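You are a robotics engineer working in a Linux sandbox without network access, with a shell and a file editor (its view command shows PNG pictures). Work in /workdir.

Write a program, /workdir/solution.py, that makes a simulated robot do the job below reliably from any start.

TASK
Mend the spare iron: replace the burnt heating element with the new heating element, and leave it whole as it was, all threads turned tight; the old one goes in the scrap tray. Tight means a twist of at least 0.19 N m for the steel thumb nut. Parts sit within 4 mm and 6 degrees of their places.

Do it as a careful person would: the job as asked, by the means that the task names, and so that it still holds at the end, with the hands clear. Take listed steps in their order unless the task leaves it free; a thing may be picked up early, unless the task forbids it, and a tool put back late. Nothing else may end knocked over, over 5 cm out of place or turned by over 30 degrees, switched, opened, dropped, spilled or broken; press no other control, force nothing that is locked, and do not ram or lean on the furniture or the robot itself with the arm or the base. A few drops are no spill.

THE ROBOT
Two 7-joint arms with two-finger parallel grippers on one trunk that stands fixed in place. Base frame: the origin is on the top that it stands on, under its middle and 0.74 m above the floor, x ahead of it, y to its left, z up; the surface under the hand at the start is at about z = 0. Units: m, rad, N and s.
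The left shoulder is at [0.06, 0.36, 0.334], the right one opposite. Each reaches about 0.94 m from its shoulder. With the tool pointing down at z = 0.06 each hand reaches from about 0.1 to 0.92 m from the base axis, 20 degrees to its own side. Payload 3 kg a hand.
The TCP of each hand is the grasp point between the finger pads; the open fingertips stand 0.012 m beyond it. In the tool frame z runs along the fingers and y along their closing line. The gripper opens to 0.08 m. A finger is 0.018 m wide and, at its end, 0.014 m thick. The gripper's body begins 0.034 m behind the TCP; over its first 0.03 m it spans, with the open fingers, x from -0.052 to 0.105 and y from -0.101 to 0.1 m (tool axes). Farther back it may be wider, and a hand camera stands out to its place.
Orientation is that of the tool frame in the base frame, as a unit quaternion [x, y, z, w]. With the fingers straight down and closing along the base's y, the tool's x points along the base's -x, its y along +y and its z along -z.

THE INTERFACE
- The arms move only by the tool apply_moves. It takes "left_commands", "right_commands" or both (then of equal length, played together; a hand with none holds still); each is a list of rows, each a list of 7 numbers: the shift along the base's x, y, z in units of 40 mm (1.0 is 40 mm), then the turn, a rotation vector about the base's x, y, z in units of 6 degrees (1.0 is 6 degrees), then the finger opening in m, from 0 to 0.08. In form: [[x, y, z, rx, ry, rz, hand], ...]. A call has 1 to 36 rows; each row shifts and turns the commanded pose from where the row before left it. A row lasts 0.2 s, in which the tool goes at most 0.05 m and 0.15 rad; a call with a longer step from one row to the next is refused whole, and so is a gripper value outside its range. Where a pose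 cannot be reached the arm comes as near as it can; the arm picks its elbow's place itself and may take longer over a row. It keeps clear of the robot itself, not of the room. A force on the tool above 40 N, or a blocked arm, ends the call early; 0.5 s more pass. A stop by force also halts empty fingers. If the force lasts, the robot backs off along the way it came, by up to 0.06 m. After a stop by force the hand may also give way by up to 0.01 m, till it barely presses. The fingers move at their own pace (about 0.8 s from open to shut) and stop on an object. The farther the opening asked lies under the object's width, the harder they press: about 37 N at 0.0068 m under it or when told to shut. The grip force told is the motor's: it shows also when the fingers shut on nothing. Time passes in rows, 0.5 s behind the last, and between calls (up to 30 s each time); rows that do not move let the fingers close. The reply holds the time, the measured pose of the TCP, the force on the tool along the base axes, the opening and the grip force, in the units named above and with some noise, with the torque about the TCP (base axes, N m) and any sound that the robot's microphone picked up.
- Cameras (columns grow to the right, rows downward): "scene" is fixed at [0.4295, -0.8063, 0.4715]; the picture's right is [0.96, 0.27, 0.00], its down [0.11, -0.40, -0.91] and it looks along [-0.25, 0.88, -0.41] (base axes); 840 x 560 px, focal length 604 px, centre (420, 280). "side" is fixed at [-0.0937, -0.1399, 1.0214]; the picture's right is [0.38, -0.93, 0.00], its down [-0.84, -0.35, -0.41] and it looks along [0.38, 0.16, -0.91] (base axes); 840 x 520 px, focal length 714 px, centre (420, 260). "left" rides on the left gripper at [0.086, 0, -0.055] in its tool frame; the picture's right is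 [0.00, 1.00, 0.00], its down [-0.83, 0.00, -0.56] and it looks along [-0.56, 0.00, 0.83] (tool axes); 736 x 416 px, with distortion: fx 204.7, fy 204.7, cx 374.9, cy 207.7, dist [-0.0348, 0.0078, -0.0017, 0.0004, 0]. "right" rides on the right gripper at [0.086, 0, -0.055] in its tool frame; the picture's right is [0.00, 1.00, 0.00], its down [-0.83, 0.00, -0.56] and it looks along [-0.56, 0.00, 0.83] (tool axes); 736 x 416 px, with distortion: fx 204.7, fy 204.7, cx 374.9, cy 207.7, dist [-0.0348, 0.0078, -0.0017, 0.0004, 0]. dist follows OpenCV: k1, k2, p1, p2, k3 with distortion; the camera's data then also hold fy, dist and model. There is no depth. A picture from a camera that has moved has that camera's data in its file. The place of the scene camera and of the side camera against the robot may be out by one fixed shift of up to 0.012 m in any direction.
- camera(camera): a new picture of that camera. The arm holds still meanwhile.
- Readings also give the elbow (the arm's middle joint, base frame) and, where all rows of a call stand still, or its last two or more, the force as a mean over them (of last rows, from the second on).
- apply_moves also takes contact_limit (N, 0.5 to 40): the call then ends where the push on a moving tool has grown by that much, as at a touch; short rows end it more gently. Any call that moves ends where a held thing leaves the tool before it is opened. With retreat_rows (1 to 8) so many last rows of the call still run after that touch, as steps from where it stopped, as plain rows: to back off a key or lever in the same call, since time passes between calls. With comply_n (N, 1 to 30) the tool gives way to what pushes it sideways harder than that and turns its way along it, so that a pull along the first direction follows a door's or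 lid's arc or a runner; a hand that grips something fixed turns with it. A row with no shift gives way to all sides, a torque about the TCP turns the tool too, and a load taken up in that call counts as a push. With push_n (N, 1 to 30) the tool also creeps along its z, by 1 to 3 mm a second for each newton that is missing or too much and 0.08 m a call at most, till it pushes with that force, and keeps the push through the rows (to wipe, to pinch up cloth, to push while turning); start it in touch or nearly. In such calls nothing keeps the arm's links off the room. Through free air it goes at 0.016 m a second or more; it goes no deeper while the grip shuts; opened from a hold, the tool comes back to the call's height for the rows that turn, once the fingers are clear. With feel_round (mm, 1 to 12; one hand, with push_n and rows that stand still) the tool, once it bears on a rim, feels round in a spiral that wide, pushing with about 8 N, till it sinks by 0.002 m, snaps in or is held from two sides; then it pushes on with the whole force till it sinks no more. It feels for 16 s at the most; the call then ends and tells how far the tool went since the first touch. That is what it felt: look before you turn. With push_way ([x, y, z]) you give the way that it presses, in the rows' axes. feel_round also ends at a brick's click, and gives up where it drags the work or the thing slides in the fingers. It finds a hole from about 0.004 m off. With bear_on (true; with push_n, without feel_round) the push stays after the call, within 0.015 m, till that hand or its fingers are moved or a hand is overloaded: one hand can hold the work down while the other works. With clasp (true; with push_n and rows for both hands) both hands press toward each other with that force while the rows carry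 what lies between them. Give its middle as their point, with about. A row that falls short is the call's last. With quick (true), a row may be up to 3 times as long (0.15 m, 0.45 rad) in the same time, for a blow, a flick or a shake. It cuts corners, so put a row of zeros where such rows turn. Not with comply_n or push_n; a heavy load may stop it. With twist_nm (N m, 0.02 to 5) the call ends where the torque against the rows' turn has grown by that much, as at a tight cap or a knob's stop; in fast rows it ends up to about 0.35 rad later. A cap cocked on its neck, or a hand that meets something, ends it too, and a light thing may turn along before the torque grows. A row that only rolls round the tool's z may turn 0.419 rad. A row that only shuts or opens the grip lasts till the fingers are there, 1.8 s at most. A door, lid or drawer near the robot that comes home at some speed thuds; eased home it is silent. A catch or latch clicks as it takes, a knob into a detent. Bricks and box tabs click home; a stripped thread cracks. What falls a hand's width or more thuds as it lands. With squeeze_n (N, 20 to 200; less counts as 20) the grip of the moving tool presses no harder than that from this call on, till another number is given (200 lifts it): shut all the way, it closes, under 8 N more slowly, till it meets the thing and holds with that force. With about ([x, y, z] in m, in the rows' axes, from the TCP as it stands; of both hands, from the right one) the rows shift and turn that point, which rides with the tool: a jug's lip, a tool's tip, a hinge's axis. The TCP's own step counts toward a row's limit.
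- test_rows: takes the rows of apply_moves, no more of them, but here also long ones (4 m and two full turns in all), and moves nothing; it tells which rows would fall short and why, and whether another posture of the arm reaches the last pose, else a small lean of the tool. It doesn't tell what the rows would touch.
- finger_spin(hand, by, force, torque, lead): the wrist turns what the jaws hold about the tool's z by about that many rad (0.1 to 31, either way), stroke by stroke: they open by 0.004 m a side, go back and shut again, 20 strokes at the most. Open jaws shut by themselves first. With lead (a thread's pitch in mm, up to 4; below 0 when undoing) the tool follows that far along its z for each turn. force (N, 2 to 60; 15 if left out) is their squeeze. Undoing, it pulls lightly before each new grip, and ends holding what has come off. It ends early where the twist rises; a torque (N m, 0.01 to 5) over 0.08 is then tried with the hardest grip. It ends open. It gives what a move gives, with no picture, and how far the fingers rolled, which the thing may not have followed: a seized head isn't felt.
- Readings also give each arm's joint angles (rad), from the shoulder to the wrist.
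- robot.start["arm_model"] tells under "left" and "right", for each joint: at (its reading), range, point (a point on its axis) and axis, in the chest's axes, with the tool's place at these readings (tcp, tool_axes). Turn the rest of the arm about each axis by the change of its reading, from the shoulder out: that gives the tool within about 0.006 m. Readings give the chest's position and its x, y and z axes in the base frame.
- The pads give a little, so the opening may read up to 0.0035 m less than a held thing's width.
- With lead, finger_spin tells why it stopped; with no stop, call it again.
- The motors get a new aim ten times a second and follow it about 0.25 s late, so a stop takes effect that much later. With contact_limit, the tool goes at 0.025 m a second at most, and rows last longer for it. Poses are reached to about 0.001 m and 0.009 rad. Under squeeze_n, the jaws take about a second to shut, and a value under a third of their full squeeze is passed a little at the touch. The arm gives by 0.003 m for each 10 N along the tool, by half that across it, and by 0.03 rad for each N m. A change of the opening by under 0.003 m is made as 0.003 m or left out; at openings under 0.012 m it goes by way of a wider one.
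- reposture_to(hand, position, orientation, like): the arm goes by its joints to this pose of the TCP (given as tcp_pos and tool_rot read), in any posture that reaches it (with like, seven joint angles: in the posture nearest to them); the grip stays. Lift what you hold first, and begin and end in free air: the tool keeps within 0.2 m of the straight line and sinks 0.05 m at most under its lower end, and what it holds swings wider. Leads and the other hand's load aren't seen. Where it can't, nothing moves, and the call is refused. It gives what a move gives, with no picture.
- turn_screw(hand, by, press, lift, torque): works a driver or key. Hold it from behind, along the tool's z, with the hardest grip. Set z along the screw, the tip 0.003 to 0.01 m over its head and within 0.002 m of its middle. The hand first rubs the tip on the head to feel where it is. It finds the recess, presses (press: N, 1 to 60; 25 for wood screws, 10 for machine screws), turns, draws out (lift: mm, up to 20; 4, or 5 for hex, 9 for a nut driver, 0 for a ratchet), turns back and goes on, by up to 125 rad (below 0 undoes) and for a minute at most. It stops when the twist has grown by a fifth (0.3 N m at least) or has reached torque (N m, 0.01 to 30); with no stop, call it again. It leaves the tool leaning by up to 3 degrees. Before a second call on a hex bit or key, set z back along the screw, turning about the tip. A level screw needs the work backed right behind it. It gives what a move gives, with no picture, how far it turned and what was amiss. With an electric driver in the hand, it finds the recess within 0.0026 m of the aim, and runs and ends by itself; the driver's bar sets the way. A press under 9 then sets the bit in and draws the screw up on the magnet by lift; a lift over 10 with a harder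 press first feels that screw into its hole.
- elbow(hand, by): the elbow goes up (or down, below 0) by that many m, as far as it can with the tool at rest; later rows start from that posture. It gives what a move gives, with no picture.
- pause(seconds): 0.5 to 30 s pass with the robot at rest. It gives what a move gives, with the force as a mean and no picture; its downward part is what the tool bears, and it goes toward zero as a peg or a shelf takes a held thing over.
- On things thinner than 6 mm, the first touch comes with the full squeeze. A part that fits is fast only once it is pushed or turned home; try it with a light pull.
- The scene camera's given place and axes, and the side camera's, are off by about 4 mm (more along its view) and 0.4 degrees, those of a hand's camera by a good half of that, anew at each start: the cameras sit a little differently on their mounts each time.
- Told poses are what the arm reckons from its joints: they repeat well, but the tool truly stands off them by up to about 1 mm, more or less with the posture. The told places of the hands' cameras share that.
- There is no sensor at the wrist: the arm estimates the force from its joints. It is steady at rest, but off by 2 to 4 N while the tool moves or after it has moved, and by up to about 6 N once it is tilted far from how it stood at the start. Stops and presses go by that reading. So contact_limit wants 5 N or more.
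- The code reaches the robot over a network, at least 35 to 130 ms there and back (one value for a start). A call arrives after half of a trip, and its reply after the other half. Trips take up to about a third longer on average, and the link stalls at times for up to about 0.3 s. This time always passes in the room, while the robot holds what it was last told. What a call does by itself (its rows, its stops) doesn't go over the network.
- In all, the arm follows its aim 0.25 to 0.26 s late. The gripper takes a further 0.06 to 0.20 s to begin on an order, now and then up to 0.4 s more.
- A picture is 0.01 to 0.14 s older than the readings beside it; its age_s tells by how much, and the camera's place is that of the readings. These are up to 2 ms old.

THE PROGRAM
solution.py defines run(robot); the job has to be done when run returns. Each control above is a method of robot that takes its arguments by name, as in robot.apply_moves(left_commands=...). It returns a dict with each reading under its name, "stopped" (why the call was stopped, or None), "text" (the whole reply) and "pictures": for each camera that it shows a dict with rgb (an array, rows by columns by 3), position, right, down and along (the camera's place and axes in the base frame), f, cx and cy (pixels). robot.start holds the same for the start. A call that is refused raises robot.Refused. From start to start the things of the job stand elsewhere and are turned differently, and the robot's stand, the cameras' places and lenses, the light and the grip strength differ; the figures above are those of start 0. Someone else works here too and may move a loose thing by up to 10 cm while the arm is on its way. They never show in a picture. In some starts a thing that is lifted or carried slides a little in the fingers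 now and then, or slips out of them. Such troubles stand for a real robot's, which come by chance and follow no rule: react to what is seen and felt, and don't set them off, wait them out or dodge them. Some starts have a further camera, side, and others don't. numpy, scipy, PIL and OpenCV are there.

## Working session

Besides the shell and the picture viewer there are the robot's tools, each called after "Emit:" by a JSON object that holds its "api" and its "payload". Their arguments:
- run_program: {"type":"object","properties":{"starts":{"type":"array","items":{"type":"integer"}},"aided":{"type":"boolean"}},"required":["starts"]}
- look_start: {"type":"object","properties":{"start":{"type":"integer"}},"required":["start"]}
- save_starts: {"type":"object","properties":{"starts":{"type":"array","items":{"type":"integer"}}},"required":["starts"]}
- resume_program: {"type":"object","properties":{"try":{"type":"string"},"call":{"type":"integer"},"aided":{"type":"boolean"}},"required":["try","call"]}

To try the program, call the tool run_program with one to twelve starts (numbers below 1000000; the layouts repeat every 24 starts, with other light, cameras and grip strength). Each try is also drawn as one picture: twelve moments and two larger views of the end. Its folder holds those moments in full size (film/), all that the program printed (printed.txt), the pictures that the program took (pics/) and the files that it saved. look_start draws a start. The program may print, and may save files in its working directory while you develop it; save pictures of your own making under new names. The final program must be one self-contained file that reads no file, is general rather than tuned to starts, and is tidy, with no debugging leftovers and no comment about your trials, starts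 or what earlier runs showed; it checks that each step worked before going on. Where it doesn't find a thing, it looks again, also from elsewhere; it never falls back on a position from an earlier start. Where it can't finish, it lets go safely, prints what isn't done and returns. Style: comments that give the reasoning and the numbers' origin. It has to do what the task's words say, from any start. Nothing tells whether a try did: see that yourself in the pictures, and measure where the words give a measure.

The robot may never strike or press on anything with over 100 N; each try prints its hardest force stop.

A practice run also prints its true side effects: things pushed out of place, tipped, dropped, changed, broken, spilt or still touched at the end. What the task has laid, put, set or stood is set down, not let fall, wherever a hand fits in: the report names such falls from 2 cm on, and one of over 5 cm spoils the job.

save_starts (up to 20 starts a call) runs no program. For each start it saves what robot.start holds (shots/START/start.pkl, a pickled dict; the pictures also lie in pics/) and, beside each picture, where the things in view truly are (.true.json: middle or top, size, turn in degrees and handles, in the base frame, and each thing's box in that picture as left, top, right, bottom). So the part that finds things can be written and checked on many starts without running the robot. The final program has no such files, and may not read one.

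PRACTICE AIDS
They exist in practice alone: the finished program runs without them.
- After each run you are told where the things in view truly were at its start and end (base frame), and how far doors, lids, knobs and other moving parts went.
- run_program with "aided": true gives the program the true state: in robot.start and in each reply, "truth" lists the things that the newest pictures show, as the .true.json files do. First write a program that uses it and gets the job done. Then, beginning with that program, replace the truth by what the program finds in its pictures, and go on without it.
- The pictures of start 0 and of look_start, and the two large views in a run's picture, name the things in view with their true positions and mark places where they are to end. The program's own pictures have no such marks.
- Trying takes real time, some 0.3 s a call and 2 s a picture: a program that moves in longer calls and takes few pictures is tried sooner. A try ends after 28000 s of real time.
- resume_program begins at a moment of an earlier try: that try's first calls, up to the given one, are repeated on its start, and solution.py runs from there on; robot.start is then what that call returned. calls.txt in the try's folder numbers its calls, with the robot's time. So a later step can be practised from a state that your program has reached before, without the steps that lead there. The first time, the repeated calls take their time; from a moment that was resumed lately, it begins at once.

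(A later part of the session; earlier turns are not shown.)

```bash
cd /workdir/dev && export OMP_NUM_THREADS=1 OPENBLAS_NUM_THREADS=1; (timeout 570 python3 dry.py 1 2 3 4 5 6 7 8 9 10 11 > /tmp/d1.txt 2>&1 & timeout 570 python3 dry.py 12 13 14 15 16 17 18 19 20 21 22 23 > /tmp/d2.txt 2>&1; wait); cat /tmp/d1.txt /tmp/d2.txt
```

```text
1 r:l0 FAIL the left hand has no clear way to [0.505 0.2   0.065] cpu 11 calls 18 rows 163 elbows 1 head 94
2 r:l1 f:l0 h:l0 c:l3 b:l1(4s) FAIL neither hand can take the new element where it lies cpu 18 calls 100 rows 790 elbows 4 head 82
3 r:l1 f:l1 h:l1 c:l3 FAIL the left hand has no clear way to [0.479 0.247 0.1  ] cpu 18 calls 70 rows 554 elbows 6 head 61
4 r:l1 f:l0 h:l0 c:l3 b:l0 n:l0 c:l3 FAIL the left hand has no clear way to [ 0.235 -0.05   0.19 ] cpu 17 calls 137 rows 1110 elbows 2 head 44
5 r:l1 f:l1 h:l1 c:l0 b:l0 n:l0 c:l0 h:l1 f:l1(6s) r:l0 ok cpu 29 calls 202 rows 1608 elbows 9 head 55
6 r:l2 f:l1 h:l0 c:l0 b:l0 n:l1 c:l3 h:l0 f:l0 r:l0 ok cpu 20 calls 207 rows 1639 elbows 5 head 52
7  FAIL the right hand has no clear way to [ 0.2  -0.64  0.3 ] cpu 0 calls 2 rows 11 elbows 0 head 1000
8 r:l0 f:l1 h:l0 c:l0 b:l0 FAIL neither hand can take the new element where it lies cpu 23 calls 94 rows 733 elbows 4 head 85
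9 r:l0 f:l1 h:l0 c:l3 b:l0 FAIL neither hand can take the new element where it lies cpu 13 calls 96 rows 749 elbows 6 head 67
10 r:l1 f:l1 h:l0 c:l0 b:l1(3s) n:l0 c:l0 h:l0 f:l1(6s) r:l1(6s) ok cpu 33 calls 201 rows 1572 elbows 8 head 41
11 r:l1 f:l1 h:l0 c:l0 b:l0 n:l1 c:l0 h:l0 f:l0 r:l0 ok cpu 15 calls 201 rows 1596 elbows 6 head 76
12 r:l1 f:l0 h:l1 c:l0 b:l0 n:l0 c:l0 h:l1 f:l0 r:l0 ok cpu 18 calls 201 rows 1596 elbows 7 head 79
13 r:l0(5s) f:l0 h:l1 c:l3 b:l1 n:l0 c:l3 h:l0 f:l0 r:l0 ok cpu 23 calls 208 rows 1637 elbows 3 head 72
14 r:l0 f:l0 h:l1 c:l3 b:l0 n:l0 c:l2 h:l1 f:l0 r:l0 ok cpu 21 calls 206 rows 1652 elbows 7 head 88
15 r:l1 f:l0 h:l0 FAIL the left hand has no clear way to [0.465 0.355 0.112] cpu 13 calls 51 rows 418 elbows 3 head 77
16 r:l1 f:l0 h:l1 c:l2 b:l0 n:l0 c:l3 h:l1 f:l0 r:l1(5s) ok cpu 28 calls 206 rows 1661 elbows 5 head 48
17 r:l0 f:l1 h:l0 c:l3 b:l0 FAIL neither hand can take the new element where it lies cpu 16 calls 99 rows 797 elbows 5 head 78
18 r:l1 f:l1 h:l0 c:l0 b:l0 n:l1 c:l0 h:l1 f:l0 r:l1(3s) ok cpu 23 calls 205 rows 1670 elbows 6 head 76
19 r:l1 f:l0 h:l0 c:l3 b:l1(3s) n:r4(6s) c:l3 h:l0 f:l0(5s) r:l1(6s) ok cpu 36 calls 220 rows 1829 elbows 10 head 78
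20 r:l1 f:l1 h:l0 c:l0 b:l0 n:l1 c:l0 h:l0 f:l0 r:l0 ok cpu 17 calls 203 rows 1610 elbows 7 head 70
21 r:l1 f:l0 h:l0 FAIL the left hand has no clear way to [0.385 0.415 0.112] cpu 12 calls 51 rows 419 elbows 5 head 79
22 r:l0 f:l2 h:l1 c:l3 b:l0 n:r1(3s) c:l3 h:l0 f:l0 r:l0 ok cpu 26 calls 218 rows 1821 elbows 14 head 76
23 r:l1 f:l1 h:l0 c:l3 b:l1(4s) n:l5(3s) c:l3 h:l0 f:l1(7s) r:l0 ok cpu 37 calls 210 rows 1675 elbows 7 head 61
```

Emit:
{"api": "run_program", "payload": {"starts": [0,5,11,12], "aided": true}}

```text
start 0: the program ran to its end; ended at 56 s after 24 calls; force stops 0; side effects: none; picture: runs/020_start0/film.png
truly, at the start (base frame, m): heating element middle [0.257, -0.294, 0.019], turned 140.0 degrees; iron cover middle [0.235, -0.047, 0.044], turned -90.0 degrees; iron handle middle [0.235, -0.041, 0.089], turned -90.0 degrees; steel thumb nut middle [0.235, 0.008, 0.134], turned -90.0 degrees; steel thumb nut middle [0.235, -0.09, 0.134], turned -90.0 degrees; scrap top [0.274, 0.247, 0.004], turned -108.0 degrees; spare iron leaflet middle [0.516, -0.062, 0.133], turned -89.0 degrees; spare part board middle [0.291, -0.321, 0.004], turned -92.0 degrees; scrap tray middle [0.274, 0.247, 0.015], turned -108.0 degrees; spare iron sole middle [0.235, -0.05, 0.074], turned -90.0 degrees; repair mat middle [0.235, -0.05, 0.008], turned -90.0 degrees
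truly, at the end (base frame, m): heating element middle [0.257, -0.294, 0.019], turned 140.0 degrees; iron cover middle [0.235, -0.047, 0.044], turned -90.0 degrees; iron handle middle [0.235, -0.041, 0.089], turned -90.0 degrees; steel thumb nut middle [0.235, 0.008, 0.134], turned -90.0 degrees; steel thumb nut middle [0.235, -0.09, 0.134], turned -90.0 degrees; scrap top [0.274, 0.247, 0.004], turned -108.0 degrees; spare part board middle [0.291, -0.321, 0.004], turned -92.0 degrees; pressing cloth middle [0.168, -0.563, 0.023], its own corners [[0.121, -0.641, 0.026], [0.22, -0.636, 0.01], [0.213, -0.489, 0.03], [0.079, -0.504, 0.029]], 31% lying open; spare iron sole middle [0.235, -0.05, 0.074], turned -90.0 degrees; repair mat middle [0.235, -0.05, 0.008], turned -90.0 degrees; cloth dish middle [0.17, -0.57, 0.013], turned -90.0 degrees; olive t-shirt middle [0.373, -0.546, 0.049], its own corners (two of the hem, then the upper outer ends) [[0.39, -0.625, 0.006], [0.361, -0.53, 0.005], [0.481, -0.617, 0.017], [0.317, -0.61, 0.005]], the middle of its top edge [0.41, -0.463, 0.011], 11% lying open; spare iron leaflet middle [0.516, -0.062, 0.133], turned -89.0 degrees; tee tub middle [0.39, -0.545, 0.04], turned -90.0 degrees
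6 p6 32s] found leaflet at [516.8, -61.5, 131.1] yaw 0.9 tilt 0.0 ERR [0.8, 0.5, -1.9] -0.1
[17 p7 32s]    search span 0.15 n 45 cpu 1.1 match 0.87 seen 434 at [274.0, 248.0, 15.0] yaw -18 tilt 0
[17 p7 32s] found scrap tray at [273.9, 248.0, 14.5] yaw -18.3 tilt 0.0 ERR [-0.1, 1.0, -0.5] -0.3
[18 p7 36s]    elbow {'hand': 'left', 'by': -0.03} p=[0.2364, -0.0489, 0.2602] F=[-0.4, -0.6, 0.9] w=0.08 STOP= 
[20 p8 40s]    search span 0.16 n 63 cpu 1.8 match 0.70 seen 643 at [254.0, -296.0, 21.0] yaw -127 tilt 2
[20 p8 40s] found new element at [254.4, -295.7, 20.7] yaw -127.5 tilt 2.1 ERR [-2.6, -1.7, 1.7] 2.5
[20 p8 40s] == unscrew rear nut cpu 14
[20 p8 40s] plan rear nut cpu 2.2 left grip [2]
[22 p8 55s]    elbow {'hand': 'left', 'by': -0.03} p=[0.2568, -0.2486, 0.2397] F=[-0.5, 0.6, 1.1] w=0.0419 STOP= 
[23 p8 56s]    apply_moves {} p=[0.2544, -0.2259, 0.2406] F=[0.9, 0.0, 1.0] w=0.0419 STOP= left hand out of reach, approached as far as the arm can: row 3 (row 3: the arm would meet the other arm; short by 0.003 m and 0.052 rad)
Traceback (most recent call last):
  File "solution.py", line 1270, in run
    plain_run(ROBOT)
    ~~~~~~~~~^^^^^^^
  File "solution.py", line 1136, in run
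    Job(robot).mend()
    ~~~~~~~~~~~~~~~^^
  File "solution.py", line 1119, in mend
    self.unscrew(nut, parked[nut])
    ~~~~~~~~~~~~^^^^^^^^^^^^^^^^^^
  File "solution.py", line 1216, in wrapped
    out = plain(*a, **k)
  File "solution.py", line 1087, in unscrew
    self.reach_round(arm, nut, grip)
    ~~~~~~~~~~~~~~~~^^^^^^^^^^^^^^^^
  File "solution.py", line 1017, in reach_round
    self.travel(arm, shift(z=0.09) @ part.pose @ grip)
    ~~~~~~~~~~~^^^^^^^^^^^^^^^^^^^^^^^^^^^^^^^^^^^^^^^
  File "solution.py", line 876, in travel
    arm.follow(found[0])
    ~~~~~~~~~~^^^^^^^^^^
  File "solution.py", line 682, in follow
    stopped = self.play(piece, rest=0 if path else 2)
  File "solution.py", line 662, in play
    stopped = self.call("apply_moves", **{f"{self.side}_commands": rows}, **options)
  File "solution.py", line 649, in call
    reply = getattr(self.robot, control)(**arguments)
  File "solution.py", line 1156, in call
    r = getattr(s.r, name)(**k)
Refused: row 1 steps farther than a row can; nothing moved
[23 p8 56s] END last fit [(np.float64(0.55), 627)] cpu 17 real 81

start 5: the program ran to its end; ended at 298 s after 47 calls; force stops 0; side effects: none; picture: runs/020_start5/film.png
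truly, at the start (base frame, m): heating element middle [0.352, -0.385, 0.019], turned -88.0 degrees; iron cover middle [0.335, -0.097, 0.044], turned -90.0 degrees; iron handle middle [0.335, -0.091, 0.089], turned -90.0 degrees; steel thumb nut middle [0.335, -0.042, 0.134], turned -90.0 degrees; steel thumb nut middle [0.335, -0.14, 0.134], turned -90.0 degrees; scrap top [0.396, 0.179, 0.004], turned -84.0 degrees; spare iron leaflet middle [0.597, -0.071, 0.133], turned -89.0 degrees; scrap tray middle [0.396, 0.179, 0.015], turned -84.0 degrees; spare part board middle [0.398, -0.357, 0.004], turned -79.0 degrees; olive t-shirt middle [0.472, -0.596, 0.049], its own corners (two of the hem, then the upper outer ends) [[0.49, -0.675, 0.006], [0.461, -0.58, 0.005], [0.581, -0.667, 0.017], [0.416, -0.66, 0.005]], the middle of its top edge [0.51, -0.513, 0.011], 11% lying open; spare iron sole middle [0.335, -0.1, 0.074], turned -90.0 degrees; tee tub middle [0.49, -0.595, 0.04], turned -90.0 degrees; repair mat middle [0.335, -0.1, 0.008], turned -90.0 degrees
truly, at the end (base frame, m): heating element middle [0.352, -0.385, 0.019], turned -88.0 degrees; iron cover middle [0.334, -0.096, 0.044], turned -89.0 degrees; iron handle middle [0.334, -0.091, 0.089], turned -89.0 degrees; steel thumb nut middle [0.507, 0.393, 0.009], turned -72.0 degrees; steel thumb nut middle [0.335, -0.14, 0.134], turned -89.0 degrees; scrap top [0.396, 0.179, 0.004], turned -84.0 degrees; scrap tray middle [0.396, 0.179, 0.015], turned -84.0 degrees; pressing cloth middle [0.267, -0.613, 0.023], its own corners [[0.22, -0.691, 0.026], [0.32, -0.686, 0.01], [0.313, -0.539, 0.03], [0.179, -0.554, 0.029]], 31% lying open; cloth dish middle [0.27, -0.62, 0.013], turned -90.0 degrees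; olive t-shirt middle [0.472, -0.596, 0.049], its own corners (two of the hem, then the upper outer ends) [[0.49, -0.675, 0.006], [0.461, -0.58, 0.005], [0.581, -0.667, 0.017], [0.416, -0.66, 0.005]], the middle of its top edge [0.51, -0.513, 0.011], 11% lying open; tee tub middle [0.49, -0.595, 0.04], turned -90.0 degrees
, 4.2] yaw -0.0 tilt 0.0 ERR [0.4, 0.3, -3.8] -0.0 sole at [335.2, -99.6, 78.8] yaw -0.0 tilt 0.0 ERR [0.2, 0.4, 4.8] -0.0
[17 p6 34s]    search span 0.18 n 15 cpu 1.2 match 0.78 seen 990 at [598.0, -70.0, 131.0] yaw 1 tilt 0
[17 p6 34s] found leaflet at [597.8, -70.1, 131.0] yaw 1.0 tilt 0.0 ERR [0.8, 0.9, -2.0] -0.0
[18 p7 34s]    search span 0.15 n 45 cpu 1.1 match 0.78 seen 455 at [398.0, 181.0, 14.0] yaw 6 tilt 0
[18 p7 34s] found scrap tray at [397.9, 181.1, 14.5] yaw 5.5 tilt 0.0 ERR [1.9, 2.1, -0.5] -0.5
[20 p8 39s]    search span 0.16 n 63 cpu 1.7 match 0.79 seen 635 at [353.0, -383.0, 21.0] yaw 2 tilt 2
[20 p8 39s] found new element at [352.8, -382.9, 21.5] yaw 2.2 tilt 1.8 ERR [0.8, 2.1, 2.5] 0.2
[20 p8 39s] == unscrew rear nut cpu 17
[20 p8 39s] plan rear nut cpu 1.4 left grip [1]
[22 p8 55s]    elbow {'hand': 'left', 'by': -0.03} p=[0.3566, -0.2979, 0.2404] F=[-0.4, 0.1, 1.2] w=0.0421 STOP= 
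[24 p9 59s]   track rear nut n1 m 0.68 s 172 at [334.9, -41.2, 134.5] yaw -0.0 tilt 0.0 ERR [-0.1, 0.8, 0.5]
[26 p10 60s]   track rear nut n2 m 0.72 s 227 at [335.2, -41.6, 134.5] yaw -0.0 tilt 0.0 ERR [0.2, 0.4, 0.5]
[29 p11 64s]   track rear nut n3 m 0.74 s 300 at [335.2, -41.5, 134.5] yaw -0.0 tilt 0.0 ERR [0.2, 0.5, 0.5]
[31 p11 132s]    finger_spin {'hand': 'left', 'by': -25, 'lead': -1, 'torque': 0.6} p=[0.335, -0.0411, 0.143] F=[0.1, -1.7, -0.9] w=0.0386 STOP= fingers rolled: -15.359 | strokes: 6
[32 p11 208s]    finger_spin {'hand': 'left', 'by': -25, 'lead': -1, 'torque': 0.6} p=[0.3341, -0.0418, 0.1448] F=[0.9, -2.4, 0.4] w=0.0386 STOP= fingers rolled: -15.882 | strokes: 6
[33 p11 278s]    finger_spin {'hand': 'left', 'by': -25, 'lead': -1, 'torque': 0.6} p=[0.3341, -0.0408, 0.1515] F=[1.3, 0.0, -1.2] w=0.0251 STOP=it has come off its thread and is still held fingers rolled: -10.647 | strokes: 6
[36 p12 281s]   weigh rear nut m 0.66 s 300 w 0.0248 slid [0.5, 0.3, -1.0] [0.2, 1.6, 0.0] at [333.6, -39.8, 176.1] yaw 59.6 tilt 1.1 ERR [-0.4, 1.2, 0.1] Ttilt 1
[39 p13 288s]   weigh rear nut m 0.56 s 283 w 0.0248 slid [-5.2, -0.1, 2.0] [0.4, -3.8, 0.7] at [497.7, 402.0, 55.7] yaw -135.8 tilt 4.8 ERR [-4.3, 5.0, -2.3]
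[44 p14 295s]   weigh rear nut m 0.55 s 284 w 0.0248 slid [-6.0, -0.0, 3.0] [0.4, -9.1, 0.6] at [500.7, 398.5, 6.1] yaw -135.2 tilt 5.4 ERR [-5.3, 5.5, -3.9] Ttilt 5
[47 p15 298s] !! track: Astray the rear nut is not where it was
Not done: the rear nut is not where it was
[47 p15 298s] END last fit [(np.float64(0.3), 213)] cpu 19 real 525

start 11: the program ran to its end; ended at 553 s after 79 calls; force stops 0; side effects: none; picture: runs/020_start11/film.png
truly, at the start (base frame, m): heating element middle [0.281, -0.391, 0.019], turned -164.0 degrees; iron cover middle [0.235, -0.097, 0.044], turned -90.0 degrees; iron handle middle [0.235, -0.091, 0.089], turned -90.0 degrees; steel thumb nut middle [0.235, -0.042, 0.134], turned -90.0 degrees; steel thumb nut middle [0.235, -0.14, 0.134], turned -90.0 degrees; scrap top [0.304, 0.215, 0.004], turned -89.0 degrees; spare iron leaflet middle [0.505, -0.101, 0.133], turned -91.0 degrees; olive t-shirt middle [0.373, -0.596, 0.049], its own corners (two of the hem, then the upper outer ends) [[0.39, -0.675, 0.006], [0.361, -0.58, 0.005], [0.481, -0.667, 0.017], [0.317, -0.66, 0.005]], the middle of its top edge [0.41, -0.513, 0.011], 11% lying open; tee tub middle [0.39, -0.595, 0.04], turned -90.0 degrees; spare part board middle [0.286, -0.354, 0.004], turned -88.0 degrees; spare iron sole middle [0.235, -0.1, 0.074], turned -90.0 degrees; repair mat middle [0.235, -0.1, 0.008], turned -90.0 degrees; scrap tray middle [0.304, 0.215, 0.015], turned -89.0 degrees
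truly, at the end (base frame, m): heating element middle [0.281, -0.391, 0.019], turned -164.0 degrees; iron cover middle [0.235, -0.096, 0.044], turned -89.0 degrees; iron handle middle [0.235, -0.09, 0.089], turned -89.0 degrees; steel thumb nut middle [0.535, 0.351, 0.009], turned 51.0 degrees; steel thumb nut middle [0.43, 0.283, 0.009], turned 127.0 degrees; scrap top [0.304, 0.215, 0.004], turned -89.0 degrees; scrap tray middle [0.304, 0.215, 0.015], turned -89.0 degrees; pressing cloth middle [0.168, -0.613, 0.023], its own corners [[0.121, -0.691, 0.026], [0.22, -0.686, 0.01], [0.213, -0.539, 0.03], [0.079, -0.554, 0.029]], 31% lying open; cloth dish middle [0.17, -0.62, 0.013], turned -90.0 degrees; olive t-shirt middle [0.373, -0.596, 0.049], its own corners (two of the hem, then the upper outer ends) [[0.39, -0.675, 0.006], [0.361, -0.58, 0.005], [0.481, -0.667, 0.017], [0.317, -0.66, 0.005]], the middle of its top edge [0.41, -0.513, 0.011], 11% lying open; tee tub middle [0.39, -0.595, 0.04], turned -90.0 degrees; spare iron leaflet middle [0.505, -0.101, 0.133], turned -91.0 degrees; spare part board middle [0.286, -0.354, 0.004], turned -88.0 degrees; spare iron sole middle [0.235, -0.099, 0.074], turned -89.0 degrees; repair mat middle [0.235, -0.1, 0.008], turned -90.0 degrees
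 p=[0.5341, 0.3507, 0.0154] F=[0.5, 0.6, 1.3] w=0.0252 STOP=stopped in row 3 (left hand): the force on the tool changed by as much 
[45 p14 282s]   weigh rear nut m 0.69 s 302 w 0.0252 slid [-0.2, 0.4, -0.2] [0.0, -0.6, -0.2] at [534.3, 351.1, 9.1] yaw 0.0 tilt 0.3 ERR [-0.7, 0.1, 0.1]
[48 p15 286s]   track rear nut n1 m 0.63 s 227 at [535.0, 350.9, 8.5] yaw -0.0 tilt 0.0 ERR [0.0, -0.1, -0.5]
[48 p15 286s] == unscrew front nut cpu 17
[48 p15 286s] plan front nut cpu 0.2 left grip [1]
[53 p16 295s]   track front nut n1 m 0.68 s 175 at [235.1, -138.8, 134.5] yaw 0.2 tilt 0.0 ERR [0.1, 1.2, 0.5]
[55 p17 297s]   track front nut n2 m 0.76 s 227 at [235.4, -139.1, 134.5] yaw 0.2 tilt 0.0 ERR [0.4, 0.9, 0.5]
[58 p18 300s]   track front nut n3 m 0.74 s 300 at [235.4, -139.3, 134.6] yaw 0.2 tilt 0.0 ERR [0.4, 0.7, 0.6]
[60 p18 366s]    finger_spin {'hand': 'left', 'by': -25, 'lead': -1, 'torque': 0.6} p=[0.2354, -0.1395, 0.1428] F=[0.9, -1.0, -0.2] w=0.0385 STOP= fingers rolled: -8.029 | strokes: 6
[61 p18 442s]    finger_spin {'hand': 'left', 'by': -25, 'lead': -1, 'torque': 0.6} p=[0.2351, -0.1394, 0.1444] F=[1.1, 0.4, 0.8] w=0.0385 STOP= fingers rolled: -13.23 | strokes: 5
[62 p18 513s]    finger_spin {'hand': 'left', 'by': -25, 'lead': -1, 'torque': 0.6} p=[0.2356, -0.1387, 0.1473] F=[-0.3, -0.7, 1.4] w=0.0396 STOP= fingers rolled: -16.93 | strokes: 6
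[63 p18 531s]    finger_spin {'hand': 'left', 'by': -25, 'lead': -1, 'torque': 0.6} p=[0.2351, -0.1393, 0.152] F=[-1.3, -2.0, -0.3] w=0.0244 STOP=it has come off its thread and is still held fingers rolled: -3.142 | strokes: 2
[66 p19 534s]   weigh front nut m 0.68 s 302 w 0.0244 slid [-0.9, -0.0, 0.2] [0.1, -1.0, 0.1] at [235.8, -138.3, 175.6] yaw 148.2 tilt 1.9 ERR [0.8, 0.7, 0.6] Ttilt 2
[68 p19 538s]    elbow {'hand': 'left', 'by': -0.03} p=[0.378, 0.177, 0.1823] F=[-0.5, -1.0, -1.4] w=0.0244 STOP= 
[70 p20 541s]   weigh front nut m 0.50 s 283 w 0.0244 slid [-4.7, -0.1, 2.0] [0.3, -13.3, 0.7] at [429.6, 296.4, 56.0] yaw 179.4 tilt 12.2 ERR [0.6, 6.4, -2.0]
[71 p20 542s]    elbow {'hand': 'left', 'by': -0.03} p=[0.4293, 0.2905, 0.0645] F=[-3.2, -1.0, -0.5] w=0.0244 STOP= 
[76 p21 550s]   weigh front nut m 0.53 s 275 w 0.0244 slid [-5.1, -0.3, 3.4] [0.7, -8.9, 1.1] at [430.6, 290.4, 5.9] yaw 179.6 tilt 4.7 ERR [0.6, 5.4, -4.1] Ttilt 12
[79 p22 552s] !! track: Astray the front nut is not where it was
Not done: the front nut is not where it was
[79 p22 552s] END last fit [(np.float64(0.29), 215)] cpu 18 real 886

start 12: the program ran to its end; ended at 808 s after 278 calls; force stops 0; side effects: si handle is still touched; picture: runs/020_start12/film.png
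truly, at the start (base frame, m): heating element middle [0.278, -0.325, 0.019], turned -56.0 degrees; iron cover middle [0.235, -0.047, 0.044], turned -90.0 degrees; iron handle middle [0.235, -0.041, 0.089], turned -90.0 degrees; steel thumb nut middle [0.235, 0.008, 0.134], turned -90.0 degrees; steel thumb nut middle [0.235, -0.09, 0.134], turned -90.0 degrees; scrap top [0.325, 0.269, 0.004], turned -101.0 degrees; spare iron leaflet middle [0.502, -0.138, 0.133], turned -87.0 degrees; spare part board middle [0.303, -0.308, 0.004], turned -97.0 degrees; scrap tray middle [0.325, 0.269, 0.015], turned -101.0 degrees; spare iron sole middle [0.235, -0.05, 0.074], turned -90.0 degrees; olive t-shirt middle [0.373, -0.546, 0.049], its own corners (two of the hem, then the upper outer ends) [[0.39, -0.625, 0.006], [0.361, -0.53, 0.005], [0.481, -0.617, 0.017], [0.317, -0.61, 0.005]], the middle of its top edge [0.41, -0.463, 0.011], 11% lying open
truly, at the end (base frame, m): heating element middle [0.234, -0.039, 0.029], turned -89.0 degrees; iron cover middle [0.234, -0.047, 0.044], turned -90.0 degrees; iron handle middle [0.234, -0.046, 0.196], turned -90.0 degrees; steel thumb nut middle [0.371, 0.461, 0.009], turned -180.0 degrees; steel thumb nut middle [0.447, 0.401, 0.009], turned -63.0 degrees; burnt heating element middle [0.322, 0.256, 0.015], turned -101.0 degrees; spare iron sole middle [0.234, -0.05, 0.075], turned -90.0 degrees; repair mat middle [0.235, -0.05, 0.008], turned -90.0 degrees; pressing cloth middle [0.168, -0.563, 0.023], its own corners [[0.121, -0.641, 0.026], [0.22, -0.636, 0.01], [0.213, -0.489, 0.03], [0.079, -0.504, 0.029]], 31% lying open; cloth dish middle [0.17, -0.57, 0.013], turned -90.0 degrees; spare iron leaflet middle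 [0.502, -0.138, 0.133], turned -87.0 degrees; olive t-shirt middle [0.373, -0.546, 0.049], its own corners (two of the hem, then the upper outer ends) [[0.39, -0.625, 0.006], [0.361, -0.53, 0.005], [0.481, -0.617, 0.017], [0.317, -0.61, 0.005]], the middle of its top edge [0.41, -0.463, 0.011], 11% lying open; spare part board middle [0.303, -0.308, 0.004], turned -97.0 degrees; tee tub middle [0.39, -0.545, 0.04], turned -90.0 degrees; scrap tray middle [0.325, 0.269, 0.015], turned -101.0 degrees
truly, parts that move: door lever turns from 0 (shut) to 40 (open) degrees: -0 at the start, -0 to -0 on the way, -0 at the end
.0
[256 p74 780s]    apply_moves {'contact_limit': 6} p=[0.2354, -0.0408, 0.1212] F=[-0.1, -1.4, -2.5] w=0.03 STOP=stopped in row 21 (left hand): the force on the tool changed by as muc 
[257 p75 780s]   weigh handle m 0.66 s 678 w 0.03 slid [-0.2, -0.1, -0.4] [1.0, -0.1, 0.2] at [235.1, -40.9, 96.6] yaw -0.0 tilt 0.6 ERR [0.1, 0.1, -0.4] -0.0
[259 p76 782s]   weigh handle m 0.70 s 655 w 0.03 slid [0.2, -0.3, -0.7] [0.6, 0.1, 0.2] at [235.5, -40.7, 195.6] yaw 0.4 tilt 0.2 ERR [-0.5, 0.3, -0.4] -0.6
[259 p76 782s]   track sole n1 m 0.80 s 162 at [233.6, -50.4, 78.9] yaw 0.1 tilt 0.1 ERR [-0.4, -0.4, 3.9] 0.1
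[263 p76 792s]    apply_moves {'contact_limit': 6} p=[0.2327, -0.0406, 0.1346] F=[1.0, -0.8, -2.1] w=0.03 STOP=stopped in row 18 (left hand): the force on the tool changed by as muc 
[264 p77 792s]   weigh handle m 0.69 s 654 w 0.03 slid [-0.0, -0.4, -0.5] [0.8, 0.0, 0.2] at [232.3, -40.5, 110.1] yaw -0.0 tilt 0.1 ERR [-0.7, 0.5, 0.1] -0.0 Ttilt 1
[266 p78 795s]   weigh handle m 0.68 s 689 w 0.03 slid [0.4, -0.0, -0.3] [0.3, 0.1, 0.3] at [231.5, -40.3, 195.5] yaw -0.1 tilt 0.5 ERR [-0.5, 0.7, -0.5] -0.1 Ttilt 1
[266 p78 795s]   track sole n1 m 0.86 s 165 at [233.5, -50.6, 78.9] yaw 0.1 tilt 0.1 ERR [-0.5, -0.6, 3.9] 0.1
[269 p78 799s]    apply_moves {'contact_limit': 6} p=[0.2334, -0.0377, 0.2022] F=[0.9, -0.2, -0.3] w=0.03 STOP=stopped in row 7 (left hand): the force on the tool changed by as much 
[270 p79 799s]   weigh handle m 0.69 s 685 w 0.03 slid [0.2, -0.0, -0.6] [-0.0, 0.2, 0.3] at [233.6, -37.2, 177.8] yaw 0.3 tilt 0.6 ERR [-0.4, 0.8, -0.2] -0.7 Ttilt 1
[271 p79 800s]    elbow {'hand': 'left', 'by': -0.03} p=[0.2334, -0.0378, 0.2024] F=[0.8, 0.1, 1.5] w=0.03 STOP= 
[273 p80 802s]   weigh handle m 0.69 s 660 w 0.03 slid [0.2, -0.3, -0.8] [0.1, 0.3, 0.2] at [233.4, -36.9, 195.5] yaw 0.3 tilt 0.8 ERR [-0.6, 0.1, 0.5] -0.7 Ttilt 1
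[273 p80 802s]   track sole n1 m 0.77 s 174 at [233.0, -50.5, 78.9] yaw 0.1 tilt 0.1 ERR [-1.0, -0.5, 3.9] 0.1
[276 p80 806s]    apply_moves {'contact_limit': 6} p=[0.2335, -0.0458, 0.2023] F=[0.2, -0.8, -0.2] w=0.03 STOP=stopped in row 6 (left hand): the force on the tool changed by as much 
[277 p81 806s]   weigh handle m 0.69 s 664 w 0.03 slid [0.0, -0.2, -0.8] [0.0, 0.2, 0.2] at [233.4, -45.6, 178.1] yaw 0.1 tilt 0.3 ERR [-0.6, 0.4, 0.1] 0.1 Ttilt 1
[278 p81 808s] !! bring: Trouble the handle does not go home
Not done: the handle does not go home
[278 p81 808s] END last fit [(np.float64(0.69), 664)] cpu 24 real 1212
```

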